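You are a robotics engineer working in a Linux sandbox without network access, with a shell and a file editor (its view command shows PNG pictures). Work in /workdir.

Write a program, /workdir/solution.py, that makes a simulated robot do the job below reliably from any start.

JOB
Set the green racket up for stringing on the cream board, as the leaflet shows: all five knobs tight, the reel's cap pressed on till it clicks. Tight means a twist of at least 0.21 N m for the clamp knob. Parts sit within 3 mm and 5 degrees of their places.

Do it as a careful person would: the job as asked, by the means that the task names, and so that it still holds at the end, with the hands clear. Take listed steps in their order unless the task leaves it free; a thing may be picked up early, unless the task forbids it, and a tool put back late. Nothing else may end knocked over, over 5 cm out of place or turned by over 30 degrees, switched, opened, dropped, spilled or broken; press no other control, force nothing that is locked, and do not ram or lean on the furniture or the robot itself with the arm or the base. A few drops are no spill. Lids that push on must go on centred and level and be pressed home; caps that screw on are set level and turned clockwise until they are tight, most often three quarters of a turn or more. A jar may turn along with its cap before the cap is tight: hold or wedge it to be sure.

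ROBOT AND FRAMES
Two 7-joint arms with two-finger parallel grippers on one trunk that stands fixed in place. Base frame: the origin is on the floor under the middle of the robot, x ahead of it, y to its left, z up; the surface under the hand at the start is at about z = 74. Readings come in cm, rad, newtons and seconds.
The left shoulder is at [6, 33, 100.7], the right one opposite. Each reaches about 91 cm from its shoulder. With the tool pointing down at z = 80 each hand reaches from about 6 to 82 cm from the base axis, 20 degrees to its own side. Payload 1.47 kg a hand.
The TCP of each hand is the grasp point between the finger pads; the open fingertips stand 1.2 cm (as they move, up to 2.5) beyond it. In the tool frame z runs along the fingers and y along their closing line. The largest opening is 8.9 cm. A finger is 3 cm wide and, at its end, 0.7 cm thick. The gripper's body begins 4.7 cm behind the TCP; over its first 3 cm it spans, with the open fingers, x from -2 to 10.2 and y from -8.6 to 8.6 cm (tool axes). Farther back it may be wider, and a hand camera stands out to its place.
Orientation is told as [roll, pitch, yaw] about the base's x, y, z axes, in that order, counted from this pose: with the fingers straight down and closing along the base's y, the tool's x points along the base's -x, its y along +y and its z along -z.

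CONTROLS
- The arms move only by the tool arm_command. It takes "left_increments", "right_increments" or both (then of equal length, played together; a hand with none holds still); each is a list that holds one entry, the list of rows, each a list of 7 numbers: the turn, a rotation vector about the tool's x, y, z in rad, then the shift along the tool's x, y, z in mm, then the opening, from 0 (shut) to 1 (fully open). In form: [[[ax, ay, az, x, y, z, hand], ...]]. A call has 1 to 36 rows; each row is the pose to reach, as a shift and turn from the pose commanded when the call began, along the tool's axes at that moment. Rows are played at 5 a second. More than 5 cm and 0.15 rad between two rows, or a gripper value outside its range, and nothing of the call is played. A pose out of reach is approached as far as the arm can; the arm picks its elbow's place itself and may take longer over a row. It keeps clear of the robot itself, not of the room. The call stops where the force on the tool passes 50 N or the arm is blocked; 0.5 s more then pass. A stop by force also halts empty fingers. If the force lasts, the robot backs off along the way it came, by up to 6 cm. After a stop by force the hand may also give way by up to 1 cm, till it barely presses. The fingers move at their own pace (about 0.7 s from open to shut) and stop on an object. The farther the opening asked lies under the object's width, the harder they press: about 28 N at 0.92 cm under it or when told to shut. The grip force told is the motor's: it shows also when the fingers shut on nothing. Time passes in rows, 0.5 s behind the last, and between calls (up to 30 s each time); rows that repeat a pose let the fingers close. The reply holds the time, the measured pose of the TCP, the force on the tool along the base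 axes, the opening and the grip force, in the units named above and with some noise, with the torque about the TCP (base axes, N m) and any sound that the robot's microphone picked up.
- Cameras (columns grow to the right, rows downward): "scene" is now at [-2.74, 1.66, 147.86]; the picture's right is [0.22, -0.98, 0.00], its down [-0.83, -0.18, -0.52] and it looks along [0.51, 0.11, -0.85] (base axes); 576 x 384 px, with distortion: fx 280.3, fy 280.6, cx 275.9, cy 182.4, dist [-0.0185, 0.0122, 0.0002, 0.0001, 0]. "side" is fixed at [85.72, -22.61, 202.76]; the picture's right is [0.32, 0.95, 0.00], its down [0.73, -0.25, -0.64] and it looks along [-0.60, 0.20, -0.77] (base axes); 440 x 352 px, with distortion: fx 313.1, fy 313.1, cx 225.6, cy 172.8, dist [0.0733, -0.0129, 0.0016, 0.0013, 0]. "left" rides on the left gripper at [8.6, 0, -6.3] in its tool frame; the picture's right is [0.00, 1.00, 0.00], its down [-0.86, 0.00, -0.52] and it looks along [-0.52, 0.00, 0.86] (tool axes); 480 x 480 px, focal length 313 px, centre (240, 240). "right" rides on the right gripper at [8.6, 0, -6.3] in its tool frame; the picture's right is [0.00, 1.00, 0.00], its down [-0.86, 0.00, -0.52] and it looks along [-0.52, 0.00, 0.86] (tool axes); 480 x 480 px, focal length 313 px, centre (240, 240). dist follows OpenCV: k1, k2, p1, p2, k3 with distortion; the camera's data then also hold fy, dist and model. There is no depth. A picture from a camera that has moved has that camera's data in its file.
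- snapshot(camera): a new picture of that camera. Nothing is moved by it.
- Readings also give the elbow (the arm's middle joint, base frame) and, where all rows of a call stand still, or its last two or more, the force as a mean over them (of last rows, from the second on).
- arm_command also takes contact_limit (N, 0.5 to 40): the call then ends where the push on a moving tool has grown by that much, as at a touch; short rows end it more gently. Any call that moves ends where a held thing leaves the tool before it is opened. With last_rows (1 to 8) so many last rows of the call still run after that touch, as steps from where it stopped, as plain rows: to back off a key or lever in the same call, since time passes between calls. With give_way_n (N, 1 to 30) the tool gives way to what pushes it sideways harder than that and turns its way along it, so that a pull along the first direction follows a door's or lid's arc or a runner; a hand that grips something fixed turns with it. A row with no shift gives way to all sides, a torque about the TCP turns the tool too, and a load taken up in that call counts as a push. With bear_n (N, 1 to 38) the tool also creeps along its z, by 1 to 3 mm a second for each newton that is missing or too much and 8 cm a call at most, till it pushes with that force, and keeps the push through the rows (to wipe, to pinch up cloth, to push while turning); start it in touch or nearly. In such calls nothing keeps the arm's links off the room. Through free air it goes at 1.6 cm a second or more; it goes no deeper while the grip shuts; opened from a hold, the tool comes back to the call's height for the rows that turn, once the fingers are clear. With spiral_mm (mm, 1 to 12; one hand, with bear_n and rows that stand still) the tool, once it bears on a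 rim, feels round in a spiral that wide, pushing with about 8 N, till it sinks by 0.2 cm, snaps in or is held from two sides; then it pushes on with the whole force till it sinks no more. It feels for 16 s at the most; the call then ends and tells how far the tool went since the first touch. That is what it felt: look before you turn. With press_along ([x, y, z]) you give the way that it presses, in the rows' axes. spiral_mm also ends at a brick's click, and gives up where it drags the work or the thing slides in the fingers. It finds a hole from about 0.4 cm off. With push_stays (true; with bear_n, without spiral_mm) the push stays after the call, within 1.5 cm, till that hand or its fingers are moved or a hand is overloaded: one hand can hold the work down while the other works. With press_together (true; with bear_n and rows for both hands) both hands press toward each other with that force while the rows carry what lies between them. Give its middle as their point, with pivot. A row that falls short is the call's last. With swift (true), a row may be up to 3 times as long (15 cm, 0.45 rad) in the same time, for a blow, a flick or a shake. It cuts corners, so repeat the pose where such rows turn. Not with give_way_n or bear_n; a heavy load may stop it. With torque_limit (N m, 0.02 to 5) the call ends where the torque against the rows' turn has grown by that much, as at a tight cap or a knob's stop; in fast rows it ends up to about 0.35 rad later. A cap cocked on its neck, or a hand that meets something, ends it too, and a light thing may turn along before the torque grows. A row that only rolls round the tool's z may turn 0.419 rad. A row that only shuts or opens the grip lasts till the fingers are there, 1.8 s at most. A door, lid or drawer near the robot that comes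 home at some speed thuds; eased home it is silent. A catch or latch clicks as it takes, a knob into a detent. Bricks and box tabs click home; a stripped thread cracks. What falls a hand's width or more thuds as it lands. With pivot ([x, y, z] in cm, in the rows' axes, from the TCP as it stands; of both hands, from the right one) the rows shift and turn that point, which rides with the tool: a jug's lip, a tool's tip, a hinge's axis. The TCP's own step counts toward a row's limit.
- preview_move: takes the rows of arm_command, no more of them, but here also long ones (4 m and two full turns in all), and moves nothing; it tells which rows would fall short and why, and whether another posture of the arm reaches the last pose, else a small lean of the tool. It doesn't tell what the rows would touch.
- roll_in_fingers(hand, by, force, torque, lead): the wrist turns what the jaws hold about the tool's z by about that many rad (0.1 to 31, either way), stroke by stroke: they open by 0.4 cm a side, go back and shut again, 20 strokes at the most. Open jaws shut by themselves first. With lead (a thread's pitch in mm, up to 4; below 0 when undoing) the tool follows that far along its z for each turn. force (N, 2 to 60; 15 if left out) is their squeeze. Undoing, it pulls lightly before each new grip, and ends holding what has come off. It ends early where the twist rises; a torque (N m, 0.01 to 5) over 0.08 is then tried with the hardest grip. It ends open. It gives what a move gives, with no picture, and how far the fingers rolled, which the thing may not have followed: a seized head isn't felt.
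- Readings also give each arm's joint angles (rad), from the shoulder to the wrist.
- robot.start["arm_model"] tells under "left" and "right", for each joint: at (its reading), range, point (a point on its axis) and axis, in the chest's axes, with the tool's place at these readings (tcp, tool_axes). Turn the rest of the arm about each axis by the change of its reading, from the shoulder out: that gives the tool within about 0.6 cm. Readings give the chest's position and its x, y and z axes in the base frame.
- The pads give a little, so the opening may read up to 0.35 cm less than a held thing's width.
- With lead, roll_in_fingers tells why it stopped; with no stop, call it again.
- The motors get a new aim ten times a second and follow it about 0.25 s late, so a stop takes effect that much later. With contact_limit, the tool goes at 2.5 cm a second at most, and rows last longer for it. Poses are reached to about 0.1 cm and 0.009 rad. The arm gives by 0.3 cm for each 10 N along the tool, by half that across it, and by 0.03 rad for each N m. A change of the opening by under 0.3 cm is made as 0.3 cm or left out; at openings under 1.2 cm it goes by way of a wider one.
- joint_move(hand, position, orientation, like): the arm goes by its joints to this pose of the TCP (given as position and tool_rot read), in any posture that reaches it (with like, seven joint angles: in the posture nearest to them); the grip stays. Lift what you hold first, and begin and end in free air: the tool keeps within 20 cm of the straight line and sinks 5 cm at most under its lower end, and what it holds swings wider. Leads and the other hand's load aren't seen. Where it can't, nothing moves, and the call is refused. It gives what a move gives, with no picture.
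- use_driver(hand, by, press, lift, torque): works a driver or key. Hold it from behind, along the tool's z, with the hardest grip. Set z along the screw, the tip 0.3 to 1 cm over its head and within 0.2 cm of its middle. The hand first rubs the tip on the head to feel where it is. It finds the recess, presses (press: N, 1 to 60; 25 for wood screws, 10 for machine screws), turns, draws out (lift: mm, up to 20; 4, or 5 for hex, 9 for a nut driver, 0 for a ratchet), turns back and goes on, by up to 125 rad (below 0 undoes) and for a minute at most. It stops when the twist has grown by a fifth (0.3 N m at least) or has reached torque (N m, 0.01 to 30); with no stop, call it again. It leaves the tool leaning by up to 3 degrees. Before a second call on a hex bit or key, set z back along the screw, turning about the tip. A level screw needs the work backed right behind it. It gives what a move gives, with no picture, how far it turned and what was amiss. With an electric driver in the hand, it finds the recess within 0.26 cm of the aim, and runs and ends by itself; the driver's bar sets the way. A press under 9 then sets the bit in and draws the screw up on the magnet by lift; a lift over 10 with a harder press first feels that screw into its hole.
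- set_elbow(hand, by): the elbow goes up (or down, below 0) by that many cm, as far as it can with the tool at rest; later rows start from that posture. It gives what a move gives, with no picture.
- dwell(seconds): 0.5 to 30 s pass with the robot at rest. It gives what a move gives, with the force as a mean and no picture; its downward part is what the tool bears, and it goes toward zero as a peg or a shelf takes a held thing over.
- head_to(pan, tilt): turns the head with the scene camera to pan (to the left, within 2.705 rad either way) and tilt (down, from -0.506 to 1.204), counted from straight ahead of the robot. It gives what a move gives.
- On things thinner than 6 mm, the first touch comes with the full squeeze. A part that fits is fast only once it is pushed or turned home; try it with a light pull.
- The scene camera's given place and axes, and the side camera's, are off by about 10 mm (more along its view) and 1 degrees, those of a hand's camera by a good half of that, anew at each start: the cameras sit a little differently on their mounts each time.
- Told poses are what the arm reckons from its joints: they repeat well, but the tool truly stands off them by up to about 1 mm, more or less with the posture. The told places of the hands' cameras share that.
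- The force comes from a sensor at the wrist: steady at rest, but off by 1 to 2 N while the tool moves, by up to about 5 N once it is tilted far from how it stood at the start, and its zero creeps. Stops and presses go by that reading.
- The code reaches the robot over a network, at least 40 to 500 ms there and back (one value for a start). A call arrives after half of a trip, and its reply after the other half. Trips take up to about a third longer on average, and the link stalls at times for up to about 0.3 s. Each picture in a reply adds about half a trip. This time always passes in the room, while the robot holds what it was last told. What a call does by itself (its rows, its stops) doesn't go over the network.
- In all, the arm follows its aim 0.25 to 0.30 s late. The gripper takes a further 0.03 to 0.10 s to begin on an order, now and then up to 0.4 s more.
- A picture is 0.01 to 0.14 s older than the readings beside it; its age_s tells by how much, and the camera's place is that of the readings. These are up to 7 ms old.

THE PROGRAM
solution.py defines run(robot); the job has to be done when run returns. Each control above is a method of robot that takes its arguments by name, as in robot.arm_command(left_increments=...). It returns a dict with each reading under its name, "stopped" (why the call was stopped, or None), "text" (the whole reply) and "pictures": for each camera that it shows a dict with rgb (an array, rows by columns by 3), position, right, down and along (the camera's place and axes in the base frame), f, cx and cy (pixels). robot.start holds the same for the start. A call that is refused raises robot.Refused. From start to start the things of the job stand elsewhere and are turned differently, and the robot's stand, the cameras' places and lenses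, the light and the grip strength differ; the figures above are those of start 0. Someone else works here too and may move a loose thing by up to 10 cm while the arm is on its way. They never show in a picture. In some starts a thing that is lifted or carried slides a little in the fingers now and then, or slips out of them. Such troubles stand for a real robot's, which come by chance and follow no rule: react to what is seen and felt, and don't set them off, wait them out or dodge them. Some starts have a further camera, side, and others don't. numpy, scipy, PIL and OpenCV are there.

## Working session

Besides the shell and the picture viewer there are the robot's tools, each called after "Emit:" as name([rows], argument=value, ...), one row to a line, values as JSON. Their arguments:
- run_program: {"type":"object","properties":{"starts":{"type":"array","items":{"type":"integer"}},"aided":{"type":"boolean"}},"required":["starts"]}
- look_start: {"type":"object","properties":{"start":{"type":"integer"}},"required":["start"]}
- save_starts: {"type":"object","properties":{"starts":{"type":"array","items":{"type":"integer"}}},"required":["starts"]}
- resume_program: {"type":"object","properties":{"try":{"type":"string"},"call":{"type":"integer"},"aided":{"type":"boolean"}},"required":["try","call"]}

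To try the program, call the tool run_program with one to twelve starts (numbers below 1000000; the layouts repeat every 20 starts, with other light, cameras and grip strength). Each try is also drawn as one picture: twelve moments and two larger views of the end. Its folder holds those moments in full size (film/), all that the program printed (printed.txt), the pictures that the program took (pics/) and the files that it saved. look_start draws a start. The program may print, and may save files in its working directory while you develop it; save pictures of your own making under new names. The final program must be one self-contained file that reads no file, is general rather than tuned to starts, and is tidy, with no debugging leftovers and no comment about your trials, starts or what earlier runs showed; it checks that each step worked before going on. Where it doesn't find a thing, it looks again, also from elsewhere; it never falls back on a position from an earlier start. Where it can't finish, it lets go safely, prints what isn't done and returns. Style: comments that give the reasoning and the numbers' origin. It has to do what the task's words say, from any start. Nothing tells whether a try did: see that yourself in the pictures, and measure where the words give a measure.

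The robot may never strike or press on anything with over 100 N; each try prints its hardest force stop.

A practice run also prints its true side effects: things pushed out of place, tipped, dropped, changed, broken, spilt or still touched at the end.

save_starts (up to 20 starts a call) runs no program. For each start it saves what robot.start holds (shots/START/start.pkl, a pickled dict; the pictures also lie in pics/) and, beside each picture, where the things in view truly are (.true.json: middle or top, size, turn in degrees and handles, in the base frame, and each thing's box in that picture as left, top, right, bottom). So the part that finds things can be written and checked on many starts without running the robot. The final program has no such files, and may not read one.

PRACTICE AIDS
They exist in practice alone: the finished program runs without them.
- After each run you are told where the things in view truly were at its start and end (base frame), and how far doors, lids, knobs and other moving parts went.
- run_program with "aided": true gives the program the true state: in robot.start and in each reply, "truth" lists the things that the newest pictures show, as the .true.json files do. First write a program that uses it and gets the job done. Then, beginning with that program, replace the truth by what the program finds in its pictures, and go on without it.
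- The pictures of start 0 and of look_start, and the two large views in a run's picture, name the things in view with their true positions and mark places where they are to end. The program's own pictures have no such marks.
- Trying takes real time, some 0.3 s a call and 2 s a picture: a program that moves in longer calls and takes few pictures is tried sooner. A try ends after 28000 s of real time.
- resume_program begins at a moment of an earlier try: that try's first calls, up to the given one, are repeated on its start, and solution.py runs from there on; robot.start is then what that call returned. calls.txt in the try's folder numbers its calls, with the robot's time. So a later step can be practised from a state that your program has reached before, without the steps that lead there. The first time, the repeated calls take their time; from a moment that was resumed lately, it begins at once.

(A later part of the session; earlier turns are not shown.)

```bash
cd /workdir; cat src/10_base.py src/15_view.py src/20_arm.py
```

```text
"""Sets the racket up for stringing on the board, in the order of the leaflet.

Lengths are in cm and angles in rad. A pose is a 4 x 4 matrix into the base frame. All seeing is
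done with the two hand cameras: each is first calibrated on the outline printed on the board, and
the parts are then found by fitting their shapes to the edges in several pictures.
"""
import collections
import contextlib
import copy
import functools
import itertools

import cv2
import numpy as np
from scipy.optimize import least_squares
from scipy.spatial.transform import Rotation

UP = np.array([0.0, 0.0, 1.0])


class Trouble(Exception):
    """A step did not work as planned; the caller may look again and repeat it."""


# ---------------------------------------------------------------------------------- poses

def shift(x=0.0, y=0.0, z=0.0):
    pose = np.eye(4)
    pose[:3, 3] = x, y, z
    return pose


def turn(x=0.0, y=0.0, z=0.0):
    """The pose that turns by this rotation vector."""
    pose = np.eye(4)
    pose[:3, :3] = cv2.Rodrigues(np.array([x, y, z], float))[0]
    return pose


def inverse(pose):
    return np.linalg.inv(pose)


def apply(pose, points):
    return np.asarray(points, float) @ pose[:3, :3].T + pose[:3, 3]


def rotation_vector(pose):
    return Rotation.from_matrix(pose[:3, :3]).as_rotvec()


def placed(pose, point):
    """The same orientation at another place."""
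    result = pose.copy()
    result[:3, 3] = point
    return result


def raised(pose, height):
    return shift(z=height) @ pose


def gap(first, second):
    """The distance and the angle between two poses."""
    between = inverse(first) @ second
    return np.linalg.norm(between[:3, 3]), np.linalg.norm(rotation_vector(between))


def blend(first, second, share):
    between = inverse(first) @ second
    return first @ shift(*(between[:3, 3] * share)) @ turn(*(rotation_vector(between) * share))


def tilt(pose):
    return np.arccos(np.clip(pose[2, 2], -1, 1))


def heading(vector):
    return np.arctan2(vector[1], vector[0])


def wrap(angle):
    return (angle + np.pi) % (2 * np.pi) - np.pi


def unit(vectors):
    return vectors / np.maximum(np.linalg.norm(vectors, axis=-1, keepdims=True), 1e-9)


def grid(*axes):
    """All combinations of the values along these axes, one in each row."""
    return np.stack(np.meshgrid(*axes, indexing="ij"), -1).reshape(-1, len(axes))


def span(low, high, step):
    return np.linspace(low, high, int(np.ceil(abs(high - low) / step - 1e-6)) + 1)


# --------------------------------------------------------------------------- the cameras

# From the data sheet: the camera sits beside the fingers and leans 0.5437 towards them.
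CAMERA_MOUNT = shift(8.6, 0, -6.3) @ turn(y=-0.5437) @ turn(z=np.pi / 2)
FAINT_EDGE = 0.025      # a change of brightness for each pixel that just stands out of the grain


def sample(image, pixels):
    """The image's values at these (column, row) positions, which may have any shape."""
    shape = pixels.shape[:-1]
    flat = pixels.reshape(-1, 2).astype(np.float32)
    count, width = len(flat), 1024          # remap takes no more than 32767 in a row or column
    flat = np.vstack([flat, np.zeros((width - count % width, 2), np.float32)]).reshape(-1, width, 2)
    values = cv2.remap(image, flat, None, cv2.INTER_LINEAR)
    return values.reshape(-1, *image.shape[2:])[:count].reshape(shape + image.shape[2:])


def grown(mask, pixels):
    disc = cv2.getStructuringElement(cv2.MORPH_ELLIPSE, (2 * pixels + 1,) * 2)
    return cv2.dilate(mask.astype(np.uint8), disc) > 0


class View:
    """A picture of a hand camera, and where it was taken from."""

    def __init__(self, arm, picture):
        self.rgb, self.focal = picture["rgb"], picture["f"]
        self.centre = np.array([picture["cx"], picture["cy"]]) - 0.5    # to pixel indices
        # The picture's axes are told more finely than the tool's angles. The place is taken from
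        # the TCP's reading, so that what is seen lies in the frame in which the arm is steered.
        told = np.eye(4)
        axes = np.transpose([picture["right"], picture["down"], picture["along"]])
        told[:3, :3] = Rotation.from_matrix(axes).as_matrix()
        self.tool = placed(told @ inverse(CAMERA_MOUNT), arm.pose[:3, 3])
        self.camera = self.tool @ arm.mount
        self.opening = min(arm.width, FULL_OPENING)
        self.fields = {}

    @property
    def eye(self):
        return self.camera[:3, 3]

    def project(self, points):
        local = (points - self.eye) @ self.camera[:3, :3]
        return local[..., :2] / np.maximum(local[..., 2:], 1e-3) * self.focal + self.centre

    def rays(self, pixels):
        flat = (np.asarray(pixels, float) - self.centre) / self.focal
        return unit(np.concatenate([flat, np.ones_like(flat[..., :1])], -1) @ self.camera[:3, :3].T)

    def on_level(self, pixels, height):
        rays = self.rays(pixels)
        return self.eye + rays * (height - self.eye[2]) / np.minimum(rays[..., 2:], -1e-3)

    def scale(self, point):
        """Pixels for each cm at this point."""
        return self.focal / max((point - self.eye) @ self.camera[:3, 2], 3.0)

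    def sees(self, points):
        return sample(self.free, self.project(np.asarray(points, float))) > 0.9

    def across(self, points, tangents):
        """The pixels of points on an edge, and the edge's normals in the picture."""
        pixels = self.project(points)
        along = unit(self.project(points + 1e-3 * tangents) - pixels)
        return pixels, along[:, ::-1] * (1, -1)

    def free(self):
        """1 where the picture shows the room, 0 at its border and on the camera's own fingers."""
        mask = np.zeros(self.rgb.shape[:2], np.uint8)
        for low, high, _ in hand_blocks(self.opening)[:8]:
            corners = self.project(apply(self.tool, grid(*zip(low, high))))
            cv2.fillConvexPoly(mask, cv2.convexHull(np.clip(corners, -4e3, 4e3).astype(np.int32)), 1)
        mask[[0, -1]] = mask[:, [0, -1]] = 1
        return (~grown(mask, 5)).astype(np.float32)

    def balanced(self):
        """The colours as shares of those of the table and the board, which fill most of any
        picture. This takes out the exposure and the colour cast."""
        colours = cv2.GaussianBlur(self.rgb, (0, 0), 0.7).astype(np.float32)
        some = colours[::4, ::4][self.free[::4, ::4] > 0]
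        pale = some[some.min(1) >= np.percentile(some.min(1), 65)]
        return colours / np.maximum(np.median(pale, axis=0), 1)

    def hsv(self):
        return cv2.cvtColor(self.balanced, cv2.COLOR_RGB2HSV)

    def print_lines(self):
        """How much darker than its surroundings a pixel is, within pale areas only."""
        grey = np.log(self.rgb.astype(np.float32).mean(2) + 8)
        ridges = cv2.GaussianBlur(grey, (0, 0), 3) - cv2.GaussianBlur(grey, (0, 0), 0.7)
        smooth = cv2.medianBlur(self.hsv, 5)
        return ridges * self.free * ~grown((smooth[..., 1] > 0.25) | (smooth[..., 2] < 0.35), 4)

    def smooth(self):
        return cv2.GaussianBlur(self.rgb.astype(np.float32), (0, 0), 0.6)

    def directions(self):
        """Along each edge, the cosine and sine of twice its normal's angle; elsewhere zero."""
        logs = np.log(self.smooth + 12)
        right, down = (cv2.Sobel(logs, -1, *order) / 8 for order in ((1, 0), (0, 1)))
        doubled = np.dstack([(right ** 2 - down ** 2).mean(2), (2 * right * down).mean(2)])
        strength = np.sqrt(np.linalg.norm(doubled, axis=2)) + 1e-6
        crest = (strength / cv2.dilate(strength, np.ones((3, 3)))) ** 6
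        return doubled * (crest * self.free / (strength ** 2 + FAINT_EDGE ** 2))[..., None]

    def edge_field(self, blur):
        """The directions spread over `blur` pixels, scaled so that a lone edge reads about 1."""
        blur = 1.4 ** round(np.log(max(blur, 1)) / np.log(1.4))
        if blur not in self.fields:
            self.fields[blur] = cv2.GaussianBlur(self.directions, (0, 0), blur) * np.float32(1.8 * blur)
        return self.fields[blur]


# ------------------------------------------------------------------------------- the arms

FULL_OPENING = 8.9
POINTING_DOWN = np.diag([-1.0, 1.0, -1.0, 1.0])     # the tool's pose at roll = pitch = yaw = 0
ROW_SHIFT, ROW_TURN, MOST_ROWS = 4.5, 0.14, 36      # a little under the limits of arm_command


def tip_reach(opening):
    """How far the fingertips stand beyond the TCP: they swing on parallel links 5.5 long."""
    return np.sqrt(5.5 ** 2 - (opening / 2 - 0.9) ** 2) - 2.97


def hand_blocks(opening):
    """The hand as boxes (low corner, high corner) in the tool frame, with the spacing at which
    each is sampled. The sizes are from the data sheet and from pictures of the other hand."""
    inner, tip = opening / 2, tip_reach(opening)
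    knuckle = min(inner + 5.0, 8.7)
    finger = [((-1.5, inner, tip - 1.0), (1.5, inner + 0.7, tip), 0.25),
              ((-1.5, inner, tip - 4.0), (1.5, inner + 1.35, tip - 1.0), 0.35),
              ((-1.5, inner, -4.7), (1.5, inner + 2.6, tip - 4.0), 0.6),
              ((-1.5, inner + 2.6, -7.5), (1.5, knuckle, tip - 5.2), 0.8)]
    other = [((a[0], -b[1], a[2]), (b[0], -a[1], b[2]), step) for a, b, step in finger]
    return finger + other + [
        ((-1.5, -1.5, -4.7), (1.5, 1.5, -2.2), 0.4),        # what a stud meets between the fingers
        ((-2.8, -5.3, -7.7), (2.8, 5.3, -4.7), 0.8),        # palm
        ((-3.8, -5.3, -15.0), (3.8, 5.3, -7.7), 1.0),       # motor
        ((-5.9, -2.5, -12.0), (-3.3, 2.5, -8.2), 0.8),      # plug box
        ((7.8, -2.3, -9.7), (11.0, 2.3, -5.6), 0.8),        # camera
        ((-4.8, -4.8, -26.0), (4.8, 4.8, -15.0), 2.0)]      # wrist


def box_surface(low, high, step):
    points = grid(*(span(a, b, step) for a, b in zip(low, high)))
    return points[(np.isclose(points, low) | np.isclose(points, high)).any(1)]


@functools.lru_cache(maxsize=None)
def hand_points(opening):
    return np.vstack([box_surface(*block) for block in hand_blocks(opening)])


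@functools.lru_cache(maxsize=None)
def hand_corners(opening):
    return np.vstack([grid(*zip(low, high)) for low, high, _ in hand_blocks(opening)])


class Link:
    """The robot with its newest readings."""

    def __init__(self, robot):
        self.robot, self.readings = robot, robot.start
        self.has_clicked = False        # whether the microphone has picked up a snap

    def call(self, control, **arguments):
        try:
            self.readings = getattr(self.robot, control)(**arguments)
        except self.robot.Refused as refusal:
            raise Trouble(f"{control} was refused: {refusal}") from refusal
        self.has_clicked |= "snap" in str(self.readings.get("heard"))
        return self.readings


class Arm:
    def __init__(self, link, side):
        self.link, self.side = link, side
        start = link.robot.start
        model, chest = start["arm_model"][side], np.eye(4)
        chest[:3, :3], chest[:3, 3] = np.transpose(start["chest axes"]), start["chest position"]
        self.pivots = apply(chest, model["point"])
        self.axes = unit(np.array(model["axis"]) @ chest[:3, :3].T)
        self.known_joints, self.limits = np.array(model["at"]), np.array(model["range"])
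        self.known_pose = shift(*apply(chest, model["tcp"]))
        self.known_pose[:3, :3] = Rotation.from_matrix(
            chest[:3, :3] @ np.transpose(model["tool_axes"])).as_matrix()
        self.shoulder = self.pivots[0]
        self.opening = FULL_OPENING     # as last asked for
        self.mount = CAMERA_MOUNT       # the camera in the tool frame
        self.board = None               # the board's pose as this arm reckons it

    def reading(self, name):
        return np.array(self.link.readings[f"{self.side}_{name}"])

    @property
    def pose(self):
        pose = shift(*self.reading("position"))
        pose[:3, :3] = Rotation.from_euler("xyz", self.reading("tool_rot")).as_matrix()
        return pose @ POINTING_DOWN

    @property
    def width(self):
        return float(self.reading("grip_width"))

    @property
    def joints(self):
        return self.reading("joint angles")

    def forward(self, joints):
        """The tool's pose at these joint angles, with a point and the direction of each axis."""
        chain, pivots, axes = np.eye(4), [], []
        for pivot, axis, angle in zip(self.pivots, self.axes, joints - self.known_joints):
            pivots.append(apply(chain, pivot))
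            axes.append(chain[:3, :3] @ axis)
            step = turn(*(axis * angle))
            step[:3, 3] = pivot - step[:3, :3] @ pivot
            chain = chain @ step
        return chain @ self.known_pose, np.array(pivots), np.array(axes)

    def posture(self, pose, spare=0.0):
        """Joint angles for a pose, or None where it is not in reach with `spare` cm to spare.

        The third joint is kept at zero: the elbow then stands above the line from shoulder to
        wrist, clear of the table and of the other arm."""
        wrist = apply(pose, (0, 0, -24.7)) - self.shoulder      # the tool is 24.7 from the wrist
        if not 18.8 + spare < np.linalg.norm(wrist) < 72.2 - spare:     # 72.5 with the arm stretched
            return None
        joints = np.array([self.axes[0, 2] * heading(wrist), 0.2, 0, 1.6, 0, 1.3, 0])
        now, _, axes = self.forward(joints)
        joints[6] = np.arctan2(np.cross(now[:3, 0], pose[:3, 0]) @ axes[6], now[:3, 0] @ pose[:3, 0])
        free = [0, 1, 3, 4, 5, 6]
        for _ in range(20):
            now, pivots, axes = self.forward(joints)
            error = np.r_[pose[:3, 3] - now[:3, 3], 20 * rotation_vector(pose @ inverse(now))]
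            if np.linalg.norm(error) < 0.03:
                joints[6] = wrap(joints[6])
                margin = 0.08 + 0.07 * spare
                inside = (joints > self.limits[:, 0] + margin) & (joints < self.limits[:, 1] - margin)
                # The elbow is straight at 0.4 and the wrist at 0: both are singular there.
                return joints if inside.all() and joints[3] > 0.55 + margin and joints[5] > 0.2 + margin else None
            slope = np.c_[np.cross(axes, now[:3, 3] - pivots), 20 * axes][free]
            step = np.linalg.solve(slope @ slope.T + 0.3 * np.eye(6), slope @ error)
            joints[free] += step * min(1.0, 0.5 / np.abs(step).max())
        return None

    def play(self, poses, openings=None, **options):
        """Plays rows that lead through these poses, and returns the reply."""
        back = inverse(self.pose)
        openings = [self.opening] * len(poses) if openings is None else openings
        rows = [[*map(float, rotation_vector(back @ pose)), *map(float, 10 * (back @ pose)[:3, 3]),
                 float(min(opening / FULL_OPENING, 1.0))] for pose, opening in zip(poses, openings)]
        self.opening = openings[-1]
        return self.link.call("arm_command", **{f"{self.side}_increments": [rows]}, **options)

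    def line(self, goal, step=ROW_SHIFT, **options):
        """Moves straight towards the goal. Tells whether something stopped the move."""
        start = self.pose
        distance, angle = gap(start, goal)
        count = int(max(min(distance / step, MOST_ROWS - 1), angle / ROW_TURN)) + 1
        poses = [blend(start, goal, (i + 1) / count) for i in range(count)]
        return self.play(poses, **options)["stopped"] is not None

    def glide(self, goal, step=ROW_SHIFT, **options):
        """A straight move through free air, which has to arrive."""
        if gap(self.pose, goal)[0] < 0.15 and gap(self.pose, goal)[1] < 0.01:
            return
        for _ in range(2):
            if self.line(goal, step, **options):
                break
            distance, angle = gap(self.pose, goal)
            if distance < 0.5 and angle < 0.03:
                return
        raise Trouble(f"the {self.side} arm was held up on its way")

    def settle(self, goal, within=0.04, within_angle=0.01):
        """Friction in the joints leaves the tool up to 1 mm short: small steps take that out."""
        self.glide(goal)
        for _ in range(4):
            error = goal[:3, 3] - self.pose[:3, 3]
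            if np.hypot(*error[:2]) < within and abs(error[2]) < 2 * within and gap(self.pose, goal)[1] < within_angle:
                return
            self.line(goal)

    def feel(self, goal, step=0.4, force=6.0):
        """A slow straight move that ends at a touch. Tells whether it was ended so."""
        return self.line(goal, step, contact_limit=force)

    def bear(self, force, rows, **options):
        """Presses straight down with this force, and returns the reply."""
        return self.play([self.pose] * rows, bear_n=force, press_along=(-self.pose[2, :3]).tolist(), **options)

    def spin(self, angle, step, point, **options):
        """Turns the tool about the vertical through a point, anticlockwise from above, by at most
        `step` in a row. Tells whether something stopped the move."""
        axis, pivot = self.pose[2, :3], apply(inverse(self.pose), point)
        if step > ROW_TURN:     # such rows may only roll round the tool's own axis
            axis = np.array([0.0, 0.0, -1.0])
        else:
            options["pivot"] = pivot.tolist()
        rows = [[*map(float, axis * turned), 0.0, 0.0, 0.0, float(self.opening / FULL_OPENING)]
                for turned in span(0, angle, step)[1:]]
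        return self.link.call("arm_command", **{f"{self.side}_increments": [rows]}, **options)["stopped"] is not None

    def swing(self, goal, joints, splits=3):
        """A move by the joints, which also puts the elbow back in its place. The robot refuses one
        in which the tool strays far from the straight line: that is made in two halves."""
        angles = Rotation.from_matrix((goal @ POINTING_DOWN)[:3, :3]).as_euler("xyz")
        try:
            reply = self.link.call("joint_move", hand=self.side, position=goal[:3, 3].tolist(),
                                   orientation=angles.tolist(), like=joints.tolist())
        except Trouble:
            if not splits:
                raise
            halfway = (self.joints + joints) / 2
            self.swing(self.forward(halfway)[0], halfway, splits - 1)
            self.swing(goal, joints, splits - 1)
            return
        distance, angle = gap(self.pose, goal)
        if reply["stopped"] or distance > 1.0 or angle > 0.05:
            raise Trouble(f"the {self.side} arm was held up on its way")

    def set_fingers(self, opening):
        """The first row lasts till the fingers are there; the second lets the grip firm up."""
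        self.play([self.pose] * 2, [opening] * 2)

    def rest(self):
        """Stands still for a moment, after which force and torque read true."""
        self.link.call("dwell", seconds=0.5)

    def picture(self):
        self.rest()
        return View(self, self.link.robot.snapshot(camera=self.side)["pictures"][self.side])
```

```bash
cd /workdir; cat src/30_board.py src/40_shapes.py
```

```text
# ------------------------------------------------------------------------------ the board
# All sizes of the board and the parts were measured in calibrated pictures from several sides.
# The board's frame has its origin on its top, in the middle of the printed outline of the racket's
# head; y points along the printed line of the shaft.

TABLE_ABOUT = 74.0          # from the robot's description; the fit to the board refines it
BOARD_THICKNESS = 2.1
BOARD_EXTENT = (-13.5, -14.3), (13.5, 36.7)
HEAD_STUDS = [(10.4, 6.82), (10.4, -6.82), (-10.4, 6.82), (-10.4, -6.82)]
CLAMP_STUD, GUIDE_STUD, SPINDLE = (2.2, 32.25), (-2.2, 32.25), (7.2, 22.25)
STUD_TOPS = {**dict.fromkeys(HEAD_STUDS + [CLAMP_STUD], 6.5), GUIDE_STUD: 5.8, SPINDLE: 5.15}
STUD_RADIUS = 0.4


def head_outline(angles, grow=0.0):
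    """The racket's head, and its outline on the board: a superellipse."""
    cos, sin = np.cos(angles), np.sin(angles)
    radius = (np.abs(cos / (10.5 + grow)) ** 2.124 + np.abs(sin / (11.955 + grow)) ** 2.124) ** (-1 / 2.124)
    return np.c_[radius * cos, radius * sin, np.zeros_like(angles)]


def printed_lines():
    """Points on the board's print, with their tangents."""
    angles = np.linspace(0, 2 * np.pi, 180, endpoint=False)
    shaft = grid([0.0], span(13, 35, 0.45), [0.0])
    return (np.vstack([head_outline(angles), shaft]),
            np.vstack([unit(head_outline(angles + 1e-3) - head_outline(angles)), 0 * shaft + (0, 1, 0)]))


PRINT, PRINT_TANGENTS = printed_lines()

CELL = 0.2                                          # of all maps of the table
MAP_X, MAP_Y = span(-10, 120, CELL), span(-90, 110, CELL)


def level(height):
    """The map's cells as points at this height."""
    return grid(MAP_X, MAP_Y, [height]).reshape(len(MAP_X), len(MAP_Y), 3)


def cells(points):
    """The map's rows and columns under these points."""
    return tuple(np.clip(np.round((points[..., k] - ticks[0]) / CELL).astype(int), 0, len(ticks) - 1)
                 for k, ticks in enumerate((MAP_X, MAP_Y)))


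def overlay(lines, outline, height, most_yaw):
    """The level pose at which an outline best covers the lines drawn in a map."""
    # Only lone lines count, so that the leaflet's print, the strings and the cloths do not match.
    lines = lines.astype(np.float32)
    lines = cv2.GaussianBlur(lines, (0, 0), 1) - cv2.GaussianBlur(lines, (0, 0), 8)
    best = -1, None
    for yaw in span(-most_yaw, most_yaw, 0.03):
        marks = np.round(apply(turn(z=yaw), outline)[:, :2] / CELL).astype(int)
        low = marks.min(0)
        stencil = np.zeros(np.ptp(marks, axis=0) + 1, np.float32)
        stencil[tuple((marks - low).T)] = 1
        match = cv2.filter2D(lines, -1, stencil, anchor=(int(-low[1]), int(-low[0])),
                             borderType=cv2.BORDER_CONSTANT)
        row, column = np.unravel_index(match.argmax(), match.shape)
        if match[row, column] > best[0]:
            best = match[row, column], shift(MAP_X[row], MAP_Y[column], height) @ turn(z=yaw)
    return best[1]


def spot_board(view, height):
    """The pose at which the print best matches the thin dark lines of one picture."""
    points = level(height)
    lines = sample(grown(view.print_lines > 0.035, 1).astype(np.float32), view.project(points))
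    return overlay(grown((lines > 0.5) & (unit(view.eye - points)[..., 2] > 0.5), 1), PRINT, height, 0.6)


def match_print(view, board, radius):
    """Looks across each printed line, `radius` pixels each way, for its darkest place.
    Gives which points were found, their normals and pixels, and the share of the print they are."""
    pixels, normals = view.across(apply(board, PRINT), PRINT_TANGENTS @ board[:3, :3].T)
    offsets = span(-radius, radius, 0.25)
    probes = pixels[:, None] + normals[:, None] * offsets[:, None]
    along = normals[:, None, ::-1] * (1, -1)
    depth = np.mean([sample(view.print_lines, probes + k * along) for k in range(-2, 3)], axis=0)
    peak = offsets[depth.argmax(1)]
    found = (depth.max(1) > 0.025) & (np.abs(peak) < radius) & (sample(view.free, pixels) > 0.9)
    weights = np.maximum(depth - 0.5 * depth.max(1)[:, None], 0) * (np.abs(offsets - peak[:, None]) < 1.6)
    middle = weights @ offsets / (weights.sum(1) + 1e-9)
    return found, normals[found], (pixels + normals * middle[:, None])[found]


def fit_board(views, board, mount, free_mount):
    """Fits the board's pose, and if asked the camera's mount, to the print in these pictures.
    Gives both, and the share of the print that lies where the fit says, averaged over them."""
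    def unpack(values):
        return (board @ shift(*values[:3]) @ turn(z=values[3]),
                mount @ shift(*values[4:7]) @ turn(*values[7:10]))

    def misfit(values):
        pose, seat = unpack(values)
        points, errors = apply(pose, PRINT), []
        for view, offset, (found, normals, pixels) in zip(views, values[10:].reshape(-1, 3), matches):
            view.camera = shift(*offset) @ view.tool @ seat
            errors.append(((view.project(points[found]) - pixels) * normals).sum(1))
        return np.concatenate(errors + [values * stiffness])

    # The mount is told to about 0.6 and 0.01; each reading of the arm is good to about 0.03.
    stiffness = np.r_[0.1, 0.1, 0.1 if free_mount else 30, 1,
                      np.repeat([0.2, 5], 3) * (1 if free_mount else 1e4), [10] * 3 * len(views)]
    values = np.zeros(len(stiffness))
    for radius in (24, 16, 8, 4, 2, 2):
        pose, seat = unpack(values)
        for view, offset in zip(views, values[10:].reshape(-1, 3)):
            view.camera = shift(*offset) @ view.tool @ seat
        matches = [match_print(view, pose, radius) for view in views]
        values = least_squares(misfit, values, loss="cauchy" if radius > 4 else "soft_l1",
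                               f_scale=radius / 6, x_scale="jac", max_nfev=15).x
    pose, seat = unpack(values)
    for view in views:
        view.camera = view.tool @ seat
    return pose, seat, np.mean([found.mean() for found, _, _ in matches])


# ------------------------------------------------------------------------------ the parts

def circle(radius, height, spacing, x=0.0):
    """Points on a level circle, with their tangents."""
    angles = np.linspace(0, 2 * np.pi, max(int(2 * np.pi * radius / spacing), 8), endpoint=False)
    cos, sin, zero = np.cos(angles), np.sin(angles), 0 * angles
    return np.c_[x + radius * cos, radius * sin, zero + height, -sin, cos, zero]


def segment(start, end, spacing):
    """Points on a straight edge, with their tangents."""
    start, way = np.array(start, float), np.subtract(end, start)
    count = int(np.linalg.norm(way) / spacing) + 1
    return np.c_[start + way * ((np.arange(count) + 0.5) / count)[:, None], np.tile(unit(way), (count, 1))]


class Shape:
    """A kind of part, made of drums (radius, bottom, top) and blocks (low corner, high corner).
    Its frame has its origin in the middle of its underside as it is mounted, and z along its bore.
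    A hole is (x, height, radius); `colour` holds the ranges of hue, saturation and brightness."""

    def __init__(self, name, count, colour, drums=(), blocks=(), holes=(), two_sided=False):
        self.name, self.count, self.colour = name, count, colour
        self.drums, self.blocks, self.two_sided = drums, blocks, two_sided
        boxes = np.array([((-r, -r, a), (r, r, b)) for r, a, b in drums] + list(blocks), float)
        self.lows, self.highs = boxes[:, 0], boxes[:, 1]
        self.height, self.width = self.highs[:, 2].max(), 2 * self.highs[:, 1].max()
        self.middle = np.array([0, 0, self.height / 2])
        self.spacing = 0.1 * np.linalg.norm(self.highs.max(0) - self.lows.min(0)) ** 0.75
        lines = [circle(r, z, self.spacing) for r, *ends in drums for z in ends]
        for low, high in blocks:
            lines += [segment(a, b, self.spacing) for a, b in itertools.combinations(grid(*zip(low, high)), 2)
                      if (a != b).sum() == 1]
        self.lines = np.vstack(lines + [circle(r, z, 0.6 * self.spacing, x) for x, z, r in holes])
        self.is_hole = np.arange(len(self.lines)) >= sum(map(len, lines))
        skin = [box_surface(low, high, 0.2) for low, high in blocks]
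        for radius, bottom, top in drums:
            skin += [circle(radius, z, 0.2)[:, :3] for z in span(bottom, top, 0.2)]
            skin += [circle(r, z, 0.2)[:, :3] for r in span(0, radius, 0.2) for z in (bottom, top)]
        self.skin = np.vstack(skin)
        self.reach = np.linalg.norm(self.skin - self.middle, axis=1).max()

    def crossings(self, points, ways):
        """How far along each ray it enters and leaves each solid. The solids are shrunk a
        little, so that a ray which only grazes an edge misses them."""
        points, ways = points[:, None], ways[:, None] + 1e-9
        first, second = (self.lows + 0.03 - points) / ways, (self.highs - 0.03 - points) / ways
        enter, leave = np.minimum(first, second).max(2), np.maximum(first, second).min(2)
        if self.drums:
            flat = (ways[..., :2] ** 2).sum(2)
            nearest = -(points[..., :2] * ways[..., :2]).sum(2) / flat
            half = nearest ** 2 - ((points[..., :2] ** 2).sum(2) - (self.highs[:, 0] - 0.03) ** 2) / flat
            half = np.sign(half) * np.sqrt(np.abs(half))
            enter, leave = np.maximum(enter, nearest - half), np.minimum(leave, nearest + half)
        return enter, leave

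    def edges(self, pose, eye):
        """The points and tangents of the edges seen from `eye`, and a weight for each: the outline
        and the holes always show, an edge between two faces only if the light falls well."""
        eye, lines = apply(inverse(pose), eye), [self.lines]
        for radius, bottom, top in self.drums:
            spread = np.arccos(min(radius / max(np.hypot(*eye[:2]), 1e-6), 1))
            for angle in heading(eye) + np.array([spread, -spread]):
                x, y = radius * np.cos(angle), radius * np.sin(angle)
                lines.append(segment((x, y, bottom), (x, y, top), self.spacing))
        lines = np.vstack(lines)
        ways = unit(eye - lines[:, :3])
        enter, leave = self.crossings(lines[:, :3], ways)
        hidden = (leave > np.maximum(enter, 0)).any(1)
        weights = np.where((enter < np.minimum(leave, 0)).any(1), 0.4, 1.0)
        weights[:len(self.is_hole)][self.is_hole] = 1.0
        # An edge that is seen nearly end on covers few pixels.
        weights *= np.linalg.norm(np.cross(ways, lines[:, 3:]), axis=1)
        seen = ~hidden & (weights > 0.12)
        return apply(pose, lines[seen, :3]), lines[seen, 3:] @ pose[:3, :3].T, weights[seen]


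class RacketShape:
    """The racket, in a frame like the board's: the origin in the middle of the head, y along the
    shaft. Its frame is 0.7 wide and 0.94 high and its shaft 0.72 thick; from y = 35 to 39 a cone
    leads on to the handle, which is 2.5 thick."""
    name, two_sided, width = "racket", True, 0.72
    middle, balance, length = np.zeros(3), 21.0, 54.8       # it balances and ends at these y

    def __init__(self):
        shaft = PRINT[:, 1] > 12.5
        sleeve = shaft & (PRINT[:, 1] < 15.5)           # thicker, where the shaft joins the head
        self.points, self.tangents = PRINT[~sleeve], PRINT_TANGENTS[~sleeve]
        self.radii = np.where(shaft[~sleeve, None], (0.36, 0.36), (0.35, 0.47))
        angles = np.linspace(0, 2 * np.pi, 400)
        self.skin = np.vstack([head_outline(angles, grow) + (0, 0, 0.47) for grow in span(-10.3, 0.35, 0.2)]
                              + [circle(np.interp(y, (34.6, 35, 39), (0.36, 0.5, 1.25)), y, 0.1)[:, (0, 2, 1)]
                                 for y in span(12, self.length, 0.2)])

    def edges(self, pose, eye):
        """Both sides of the tubes, as seen from `eye`."""
        outward = np.cross(self.tangents, UP)
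        across = unit(np.cross(self.tangents, apply(inverse(pose), eye) - self.points))
        reach = np.c_[(across * outward).sum(1), across[:, 2]] * self.radii
        reach = unit(reach) * self.radii
        side = reach[:, :1] * outward + reach[:, 1:] * UP
        points = apply(pose, np.vstack([self.points + side, self.points - side]))
        return points, np.tile(self.tangents @ pose[:3, :3].T, (2, 1)), np.ones(len(points))


def painted(hsv, colour):
    (hue, hue_range), (least, most), (darkest, brightest) = colour
    return ((np.abs((hsv[..., 0] - hue + 180) % 360 - 180) <= hue_range) & (hsv[..., 1] >= least)
            & (hsv[..., 1] <= most) & (hsv[..., 2] >= darkest) & (hsv[..., 2] <= brightest))


BLACK = (0, 180), (0, 0.5), (0, 0.44)
GREEN = (130, 40), (0.25, 1), (0.12, 9)
WOOD = (33, 7.5), (0.2, 0.65), (0.3, 9)       # the floor's tiles have a hue of 17 to 23
PALE = (0, 180), (0, 0.2), (0.42, 9)

POST = Shape("post", 4, PALE, drums=[(1.7, 0, 3.53), (0.9, 3.53, 4.6)],
             holes=[(0, 0, 0.42), (0, 4.6, 0.42)])
PAD = Shape("pad", 4, BLACK, drums=[(1.7, 0, 1.0)], holes=[(0, 0, 0.43), (0, 1.0, 0.43)], two_sided=True)
KNOB = Shape("knob", 5, ((-2, 12), (0.25, 1), (0.25, 9)), drums=[(0.8, 0, 0.7), (1.5, 0.7, 1.85)],
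             holes=[(0, 0, 0.39), (0, 1.85, 0.39)])
SADDLE = Shape("saddle", 1, ((213, 35), (0.08, 0.35), (0.3, 1.2)),
               blocks=[((-3.6, -1.7, 0), (3.6, 1.7, 3.64)), ((-3.6, -1.7, 3.64), (-0.74, 1.7, 4.4)),
                       ((0.74, -1.7, 3.64), (3.6, 1.7, 4.4))],
               holes=[(x, z, 0.46) for x in (-2.2, 2.2) for z in (0, 4.4)])
BAR = Shape("bar", 1, ((220, 20), (0.36, 1), (0.2, 9)), blocks=[((-3.6, -1.3, 0), (3.6, 1.3, 1.2))],
            holes=[(x, z, 0.46) for x in (-2.2, 2.2) for z in (0, 1.2)], two_sided=True)
REEL = Shape("reel", 1, ((50, 9), (0.35, 1), (0.4, 9)), drums=[(2.9, 0, 0.3), (2.4, 0.3, 2.7), (2.9, 2.7, 3.0)],
             holes=[(0, 0, 0.5), (0, 3.0, 0.5)], two_sided=True)
RING = Shape("ring", 1, GREEN, drums=[(1.4, 0, 0.87)], holes=[(0, 0, 0.43), (0, 0.87, 0.43)], two_sided=True)
CAP = Shape("cap", 1, BLACK, drums=[(0.9, 0, 1.55), (0.6, 1.55, 1.8)], holes=[(0, 0, 0.42)])
RACKET = RacketShape()
STUD = Shape("stud", 0, PALE, drums=[(STUD_RADIUS, 0, 6.5)])
SHAPES = POST, SADDLE, BAR, PAD, KNOB, REEL, RING, CAP
```

```bash
cd /workdir; cat src/45_seeing.py src/50_bench.py
```

```text
# --------------------------------------------------------------- fitting shapes to pictures

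class Part:
    """A shape at a pose. `support` is the share of its edges that the pictures confirm."""

    def __init__(self, shape, pose, support=1.0):
        self.shape, self.pose, self.support = shape, pose, support
        self.merit = 1.0        # how sure it is that this is the part
        self.is_inspected = False

    @property
    def centre(self):
        return apply(self.pose, self.shape.middle)

    @property
    def skin(self):
        return apply(self.pose, self.shape.skin)


def find_edges(view, points, tangents, radius):
    """Looks up to `radius` pixels across each expected edge for the nearest clear one. Gives the
    pixels, the normals, how far off the edge was found and how clear it is (0 to 1)."""
    pixels, normals = view.across(points, tangents)
    step = max(0.5, radius / 12)
    offsets = step * np.arange(-int(radius / step) - 2, int(radius / step) + 3)
    probes = pixels[:, None] + normals[:, None] * offsets[:, None]
    along = normals[:, None, ::-1] * (1, -1)
    before, after = sample(view.smooth, probes - along), sample(view.smooth, probes + along)
    colours = (before + after + sample(view.smooth, probes)) / 3
    change = np.sqrt(((colours[:, 2:] - colours[:, :-2]) ** 2).mean(2)) / (2 * step)
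    rows, middle = np.arange(len(points)), change[:, 1:-1]
    strength = middle / (colours[:, 2:-2].mean(2) + 12)
    lengthwise = np.sqrt(((after - before)[:, 2:-2] ** 2).mean(2)) / 2
    clear = strength ** 2 / (strength ** 2 + FAINT_EDGE ** 2) * middle ** 2 / (middle ** 2 + 2 * lengthwise ** 2 + 1e-6)
    clear *= (middle >= change[:, :-2]) & (middle > change[:, 2:])
    best = (clear * strength ** 0.25 * np.exp(-(offsets[2:-2] / radius) ** 2)).argmax(1)
    low, peak, high = (change[rows, best + k] for k in range(3))
    between = np.clip((high - low) / np.maximum(4 * peak - 2 * low - 2 * high, 1e-6), -0.5, 0.5)
    return pixels, normals, offsets[best + 2] + step * between, clear[rows, best]


# How firmly a fit is held to its first guess along and about x, y and z, in pixels for a cm or a rad.
FREE, ON_LEVEL = (0.3, 0.3, 0.3, 1, 1, 1), (0.3, 0.3, 0.3, 1e4, 1e4, 1)
SLIDING = 0.3, 0.3, 1e3, 1e4, 1e4, 1
FROM_AFAR = 1.0, 0.8, 0.6, 0.5, 0.35, 0.25, 0.18, 0.12      # radii for a first guess that may be far off


def refine(shape, pose, views, radii=(0.5, 0.35, 0.25, 0.18, 0.12, 0.12), firmness=FREE, frame=None):
    """Moves the shape till its edges lie on those in the pictures, searching `radii` cm around
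    them in turn. The firmness is meant in `frame`, or else at the shape's middle in base axes."""
    frame = shift(*apply(pose, shape.middle)) if frame is None else frame
    axes = np.kron(np.eye(2), frame[:3, :3]) * firmness
    moved, firmness = np.zeros(6), axes @ axes.T
    for radius in radii:
        centre = frame[:3, 3] + moved[:3]
        matrix, vector, confirmed, expected = firmness.copy(), -firmness @ moved, 0.0, 1e-6
        for view in views:
            points, tangents, weights = shape.edges(pose, view.eye)
            seen = view.sees(points)
            if seen.sum() < min(0.25 * len(seen), 25):
                continue
            points, tangents, weights = points[seen], tangents[seen], weights[seen]
            scale = view.scale(points.mean(0))
            pixels, normals, offsets, clear = find_edges(view, points, tangents, max(radius * scale, 1.5))
            # How many pixels an edge moves along its normal when its point moves by a cm.
            depth = (points - view.eye) @ view.camera[:3, 2]
            pull = np.c_[view.focal * normals, -((pixels - view.centre) * normals).sum(1)] / depth[:, None]
            pull = pull @ view.camera[:3, :3].T
            slope = np.c_[pull, np.cross(points - centre, pull)]
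            # Edges count less the farther off they are found: they may belong to something else.
            trust = weights * clear / (1 + (offsets / max(0.6 * radius * scale, 0.7)) ** 2) ** 2
            matrix += slope.T @ (slope * trust[:, None])
            vector += slope.T @ (offsets * trust)
            confirmed += weights @ (clear * np.exp(-(offsets / (0.7 + 0.05 * scale)) ** 2 / 2))
            expected += weights.sum()
        step = np.linalg.solve(matrix, vector)
        moved += step
        pose = shift(*(centre + step[:3])) @ turn(*step[3:]) @ shift(*-centre) @ pose
    return Part(shape, pose, confirmed / expected)


def support_at(shape, pose, views):
    return refine(shape, pose, views, (0.12,), (1e4,) * 6).support


def edge_scores(shape, pose, offsets, views, spacing):
    """How well the shape's edges match the pictures at each of these small shifts of the pose."""
    centre = apply(pose, shape.middle)
    total, count = np.zeros(len(offsets)), np.zeros(len(offsets))
    for view in views:
        middles = view.project(centre + offsets)
        seen = sample(view.free, middles)
        if not seen.any():
            continue
        points, tangents, weights = shape.edges(pose, view.eye)
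        pixels, normals = view.across(points, tangents)
        doubled = np.c_[normals[:, 0] ** 2 - normals[:, 1] ** 2, 2 * normals.prod(1)] * weights[:, None]
        probes = (middles - view.project(centre)).astype(np.float32)[:, None] + pixels.astype(np.float32)
        found = sample(view.edge_field(0.6 * spacing * view.scale(centre)), probes)
        total += seen * (found.reshape(len(offsets), -1) @ doubled.ravel().astype(np.float32)) / weights.sum()
        count += seen
    return total / (count + 0.5)


def attitudes(shape, upright_only):
    """Orientations in which the shape may lie, close enough together for `refine` to take over."""
    if shape.blocks:
        faces = [turn(), turn(x=np.pi)][:2 - shape.two_sided]
        faces += [] if upright_only else [turn(x=np.pi / 2), turn(y=np.pi / 2)]
        return [turn(z=yaw) @ face for face in faces for yaw in np.arange(0, 2 * np.pi, np.pi / 16)
                if yaw < np.pi or abs(face[2, 2]) < 0.5]
    tilts = [0, np.pi] if upright_only else span(0, np.pi, np.pi / 8)
    return [turn(z=yaw) @ turn(y=lean) for lean in tilts if lean < 1.6 or not shape.two_sided
            for yaw in np.linspace(0, 2 * np.pi, int(16 * np.sin(lean)) + 1, endpoint=False)]


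def stands_out(part, views):
    """How much more of the part's colour there is within its outline than just outside it."""
    shares = []
    for view in views:
        points, _, weights = part.shape.edges(part.pose, view.eye)
        if view.sees(points).mean() > 0.6:
            pixels, middle = view.project(points), view.project(part.centre)
            hull = cv2.convexHull(pixels.astype(np.float32))[:, 0]
            around = hull + unit(hull - middle) * 0.35 * view.scale(part.centre)
            inner, outer = (painted(sample(view.hsv, where), part.shape.colour).mean()
                            for where in (middle + 0.75 * (hull - middle), around))
            shares.append(inner - outer * (part.shape is not POST))     # the table is as pale as a post
    return np.mean(shares) if shares else 0.0


def polish(part, views):
    """Fits again while that helps, also upside down, and sets level what is nearly so."""
    shape = part.shape
    for _ in range(4):
        flipped = part.pose @ shift(z=shape.height) @ turn(x=np.pi)
        fits = [refine(shape, pose, views) for pose in (part.pose, flipped)[:2 - shape.two_sided]]
        # The saddle's slot shows only faintly: where the pictures leave it open, upright is likelier.
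        before, part = part.support, max(fits + [part], key=lambda fit: fit.support + 0.02 * fit.pose[2, 2])
        if part.support < before + 0.01:
            break
    if shape.two_sided and part.pose[2, 2] < 0:
        part.pose = part.pose @ shift(z=shape.height) @ turn(x=np.pi)
    if tilt(part.pose) * shape.reach < 0.2:         # less than the fit can tell
        level = shift(*part.centre) @ turn(z=heading(part.pose[:3, 0])) @ shift(*-shape.middle)
        part = refine(shape, level, views, (0.18, 0.12, 0.12), ON_LEVEL)
    if shape.drums:     # any turn about its axis is the same: take the one that makes x point up
        part.pose = part.pose @ turn(z=heading(part.pose[2, :2]) if tilt(part.pose) > 0.01 else 0)
    return part


def search(shape, seed, views, floor):
    """The best fit of the shape with its middle near `seed`. Most parts stand upright, so other
    attitudes are tried only if that does not fit well."""
    spacing = 0.3 if shape.reach < 3.2 else 0.4
    offsets = spacing * grid(range(-3, 4), range(-3, 4), range(-3, 4))
    best = Part(shape, shift(*seed), 0.0)
    for upright_only in (True, False):
        guesses = []
        for attitude in attitudes(shape, upright_only):
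            pose = shift(*seed) @ attitude @ shift(*-shape.middle)
            lift = max(floor + 2 * spacing - (shape.skin @ pose[2, :3] + pose[2, 3]).min(), 0)
            scores = edge_scores(shape, raised(pose, lift), offsets, views, spacing)
            guesses.append((scores.max(), shift(*offsets[scores.argmax()]) @ raised(pose, lift)))
        for _, pose in sorted(guesses, key=lambda guess: -guess[0])[:2 if upright_only else 5]:
            best = max(best, refine(shape, pose, views, (0.7, 0.5, 0.5, 0.35, 0.25, 0.18, 0.12)),
                       key=lambda part: part.support)
        if best.support > 0.4:
            best = polish(best, views)
        if best.support > 0.72:
            break
    return best


def peaks(values, radius, least):
    """The cells of a map that are higher than `least` and than all cells within `radius`."""
    top = cv2.dilate(values, cv2.getStructuringElement(cv2.MORPH_ELLIPSE, (2 * radius + 1,) * 2))
    cells = np.argwhere((values >= top) & (values > least))
    return cells[np.argsort(-values[tuple(cells.T)])]


def colour_seeds(shape, views, middle, radius, floor):
    """Places at which the pictures agree on a spot of the shape's colour and about its size."""
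    step = 0.4
    xs, ys, zs = span(-radius, radius, step), span(-radius, radius, step), floor + span(0.4, 7.6, 0.6)
    points = grid(middle[0] + xs, middle[1] + ys, zs).reshape(len(xs), len(ys), len(zs), 3)
    total, count = 0.0, 0.0
    for view in views:
        mask = painted(view.hsv, shape.colour).astype(np.float32) * view.free
        size = 0.5 * shape.reach * view.scale(middle)
        spots = cv2.GaussianBlur(mask, (0, 0), size) - cv2.GaussianBlur(mask, (0, 0), 3 * size)
        values = sample(np.dstack([spots * view.free, view.free]), view.project(points))
        total, count = total + values[..., 0], count + values[..., 1]
    votes = (total / (count + 0.5) * (count > 1.5)).astype(np.float32)
    return [points[i, j, votes[i, j].argmax()] for i, j in peaks(votes.max(2), 4, 0.12)]


def edge_seeds(shape, views, middle, radius, floor, upright_only):
    """Places at which the shape's edges match. The posts are nearly as pale as the table, so
    their colour does not give them away."""
    step, cells = 0.4, 20
    tiles = int(np.ceil(2 * radius / (cells * step)))
    ticks = step * (np.arange(cells) - (cells - 1) / 2)
    offsets = grid(ticks, ticks, [0, 0.4, 0.8])
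    scores = np.zeros((tiles * cells, tiles * cells), np.float32)
    places = np.zeros(scores.shape + (3,))
    poses = [turn()] if upright_only else [turn(z=yaw) @ turn(y=np.pi / 2) for yaw in np.arange(12) * np.pi / 6]
    for (i, j), attitude in itertools.product(np.ndindex(tiles, tiles), poses):
        centre = np.r_[middle[:2] + cells * step * (np.array([i, j]) - (tiles - 1) / 2),
                       floor - ((shape.skin - shape.middle) @ attitude[2, :3]).min()]
        found = edge_scores(shape, shift(*centre) @ attitude @ shift(*-shape.middle), offsets, views, step)
        found, tile = found.reshape(cells, cells, 3), np.s_[i * cells:(i + 1) * cells, j * cells:(j + 1) * cells]
        better = found.max(2) > scores[tile]
        scores[tile][better] = found.max(2)[better]
        places[tile][better] = (centre + offsets).reshape(cells, cells, 3, 3)[better, found.argmax(2)[better]]
    return [places[i, j] for i, j in peaks(scores, 5, 0.15)]


def is_believable(part, views):
    """On cloths, shadows and the racket's cone the support reaches 0.68 at most, and only with a
    contrast under 0.6. The saddle's grey differs least from that of a shadow."""
    part.merit = part.support * stands_out(part, views) + 0.12 * (part.shape is SADDLE)
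    return part.support > 0.55 and part.merit > 0.42


def find_racket(views, height):
    """The racket's best fit at about this height."""
    points, green, seen = level(height), 0.0, 0.0
    for view in views:
        values = sample(np.dstack([painted(view.hsv, GREEN) * view.free, view.free]), view.project(points))
        values *= unit(view.eye - points)[..., 2:] > 0.4
        green, seen = green + values[..., 0], seen + values[..., 1]
    pose = overlay(green / (seen + 0.5), PRINT, height, 0.9)
    return refine(RACKET, pose, views, FROM_AFAR)


# ----------------------------------------------------------------------- the map of the table

TRAY_HEIGHT = 0.8
CELLS_TO_CM = round(1 / CELL)
DISC = np.vstack([circle(radius, 0, 0.2)[:, :3] for radius in (0.3, 0.65, 1.0)])


def shrunk(mask, pixels):
    return ~grown(~mask, pixels)


class Bench:
    """What is known to stand on the table, for finding room for the hands."""

    def __init__(self, board, shoulders):
        self.board, self.shoulders = board, shoulders
        self.loose = []         # parts that lie about
        self.mounted = []       # parts on their studs, with poses in the board's frame
        self.racket = None
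        self.rest = None        # where the racket lay on its wooden rest
        self.votes = np.zeros((len(MAP_X), len(MAP_Y), 4), np.float32)
        self.trays = self.cloths = self.bare = self.votes[..., 0] > 0

    @property
    def floor(self):
        return self.board[2, 3] - BOARD_THICKNESS

    def standing(self, without=None):
        """All known parts but the racket and one other, with poses in the base frame."""
        return ([part for part in self.loose if part is not without]
                + [Part(part.shape, self.board @ part.pose) for part in self.mounted if part is not without])

    def map_ground(self, views):
        """Tells wooden trays, cloths and bare table apart by what most pictures show at each place."""
        points, votes = level(self.floor + TRAY_HEIGHT), 0.0
        for view in views:
            masks = [painted(view.hsv, WOOD), painted(view.hsv, PALE),
                     painted(view.hsv, KNOB.colour) | painted(view.hsv, GREEN), view.free]
            steep = np.linalg.norm(points - view.eye, axis=2, keepdims=True) < 2 * (view.eye[2] - self.floor)
            votes = votes + steep * sample(np.dstack(masks).astype(np.float32) * view.free[..., None],
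                                           view.project(points))
        fresh = votes[..., 3] > np.minimum(self.votes[..., 3], 2.5)
        self.votes[fresh] = votes[fresh]
        wood, pale, cloth, seen = np.moveaxis(self.votes, 2, 0)
        # Parts hide bits of the trays: gaps as wide as the reel are closed.
        wood = grown(shrunk((wood > pale) & (wood > 0.3 * seen), 2), 2)
        self.trays = shrunk(grown(wood, 3 * CELLS_TO_CM), 3 * CELLS_TO_CM)
        self.cloths = grown(shrunk((cloth > 0.7 * seen) & (seen > 0.9), 2 * CELLS_TO_CM), 3 * CELLS_TO_CM)
        self.bare = (seen > 1.5) & (pale > 0.65 * seen) & ~self.trays

    @staticmethod
    def area(pose, low, high):
        """The map's cells under a rectangle given in this frame."""
        rows, columns = cells(apply(pose, grid(*zip(low, high), [0.0])[[0, 1, 3, 2]]))
        mask = np.zeros((len(MAP_X), len(MAP_Y)), np.uint8)
        return cv2.fillConvexPoly(mask, np.c_[columns, rows].astype(np.int32), 1) > 0

    def ground(self):
        """The height of what parts may lie on: the table, the trays and the board."""
        heights = np.where(self.trays, self.floor + TRAY_HEIGHT, self.floor).astype(np.float32)
        heights[self.area(self.board, *BOARD_EXTENT)] = self.board[2, 3]
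        return heights

    def heights(self, without=None):
        """The height of everything but the one part."""
        heights = self.ground()
        if self.rest is not None:
            heights[self.area(self.rest, (-2.6, -14), (2.6, 51))] = self.floor + 1.0
            for low, high in ((-14, -9), (44, 51)):     # its blocks under the head and the handle
                heights[self.area(self.rest, (-2.8, low), (2.8, high))] = self.floor + 2.8
        heights[self.cloths] = self.floor + 9.0
        studs = [apply(self.board, circle(r, top, 0.1)[:, :3] + (*stud, 0))
                 for stud, top in STUD_TOPS.items() for r in (0.0, 0.2, STUD_RADIUS)]
        parts = [part.skin for part in self.standing(without) + [self.racket] if part not in (None, without)]
        points = np.vstack(studs + parts)
        np.maximum.at(heights, cells(points), points[:, 2])
        # The leaflet stands 10 or more behind the racket's rest, and leans away from it.
        behind = 27.0 if self.rest is None else apply(inverse(self.board), self.rest[:3, 3])[0] + 9.0
        heights[self.area(self.board, (behind, -16), (behind + 25, 44))] = self.floor + 32.0
        for shoulder in self.shoulders:                 # the columns that carry the arms
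            heights[np.hypot(MAP_X[:, None] - shoulder[0], MAP_Y - shoulder[1]) < 9.0] = shoulder[2] + 10.0
        return heights

    def free_spots(self, part):
        """Points of level ground with room for this part and the fingers, each with that room."""
        ground = self.ground()
        # The board lies along the table's front edge: nothing is put down nearer than that.
        known = self.bare & self.area(self.board, (-11, -55), (20, 68)) | self.area(self.board, *BOARD_EXTENT)
        steps = cv2.morphologyEx(ground, cv2.MORPH_GRADIENT, np.ones((3, 3))) > 0.1
        clear = known & ~steps & (self.heights(part) < ground + 0.1)
        room = CELL * cv2.distanceTransform(clear.astype(np.uint8), cv2.DIST_L2, 5)
        return [(np.array([MAP_X[i], MAP_Y[j], ground[i, j]]), room[i, j])
                for i, j in 15 * np.argwhere(room[::15, ::15] > part.shape.reach + 1.2)]

    def spare(self, shape):
        """How many parts of this shape are not mounted yet."""
        return shape.count - sum(part.shape is shape for part in self.mounted)

    def lying(self, shape):
        return [part for part in self.loose if part.shape is shape]

    def forget(self, part):
        self.loose = [other for other in self.loose if other is not part]
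        if part is self.racket:
            self.racket = None

    def take_stock(self, views, middle, radius):
        """Brings the list of loose parts up to date with these pictures."""
        for part in list(self.loose):
            if np.hypot(*(part.centre - middle)[:2]) < radius and sum(view.sees(part.centre) for view in views) > 1:
                self.loose.remove(part)
                fit = polish(refine(part.shape, part.pose, views), views)
                if is_believable(fit, views):
                    self.loose.append(fit)
        for shape in SHAPES:
            for upright_only in (True, False) if shape is POST else (False,):
                wanted = self.spare(shape) - sum(part.merit > 0.55 for part in self.lying(shape))
                if wanted <= 0:
                    break
                seeds = (edge_seeds(shape, views, middle, radius, self.floor, upright_only) if shape is POST
                         else colour_seeds(shape, views, middle, radius, self.floor))
                for seed in [seed for seed in seeds if not self.is_taken(seed)][:wanted + 4]:
                    part = search(shape, seed, views, self.floor)
                    if is_believable(part, views) and not self.is_taken(part.centre) and self.is_borne(part):
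                        self.loose.append(part)
                for part in sorted(self.lying(shape), key=lambda part: -part.merit)[self.spare(shape):]:
                    self.loose.remove(part)
        for part in self.loose:
            if sum(view.sees(part.centre) for view in views) > 1:
                self.lay_flat(part, views)

    def lay_flat(self, part, views):
        """A part with nothing near it to lean on lies flat on the ground, which tells its height
        and its tilt more exactly than pictures from afar do."""
        shape = part.shape
        around = self.heights(part)[cells(apply(placed(turn(), part.centre), 1.3 * shape.reach * DISC))]
        flat = shift(*part.centre[:2], around.max()) @ turn(z=heading(part.pose[:3, 0]))
        if np.ptp(around) < 0.1 and tilt(part.pose) < 0.4 and abs(flat[2, 3] + shape.middle[2] - part.centre[2]) < 0.4:
            fit = refine(shape, flat, views, firmness=SLIDING)
            if fit.support > support_at(shape, part.pose, views) - 0.12:
                part.pose = placed(turn(z=heading(fit.pose[:3, 0])), (*fit.pose[:2, 3], flat[2, 3]))

    def is_taken(self, point):
        """Whether a known part fills this point."""
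        return any(np.linalg.norm(part.skin - point, axis=1).min() < 0.3 or np.linalg.norm(part.centre - point) < 1.0
                   for part in self.standing())

    def is_borne(self, part):
        """Whether the part rests on something, rather than hanging in the air or sunk in the table."""
        skin = part.skin
        return skin[:, 2].min() > self.floor - 0.4 and (skin[:, 2] - self.heights()[cells(skin)]).min() < 1.0
```

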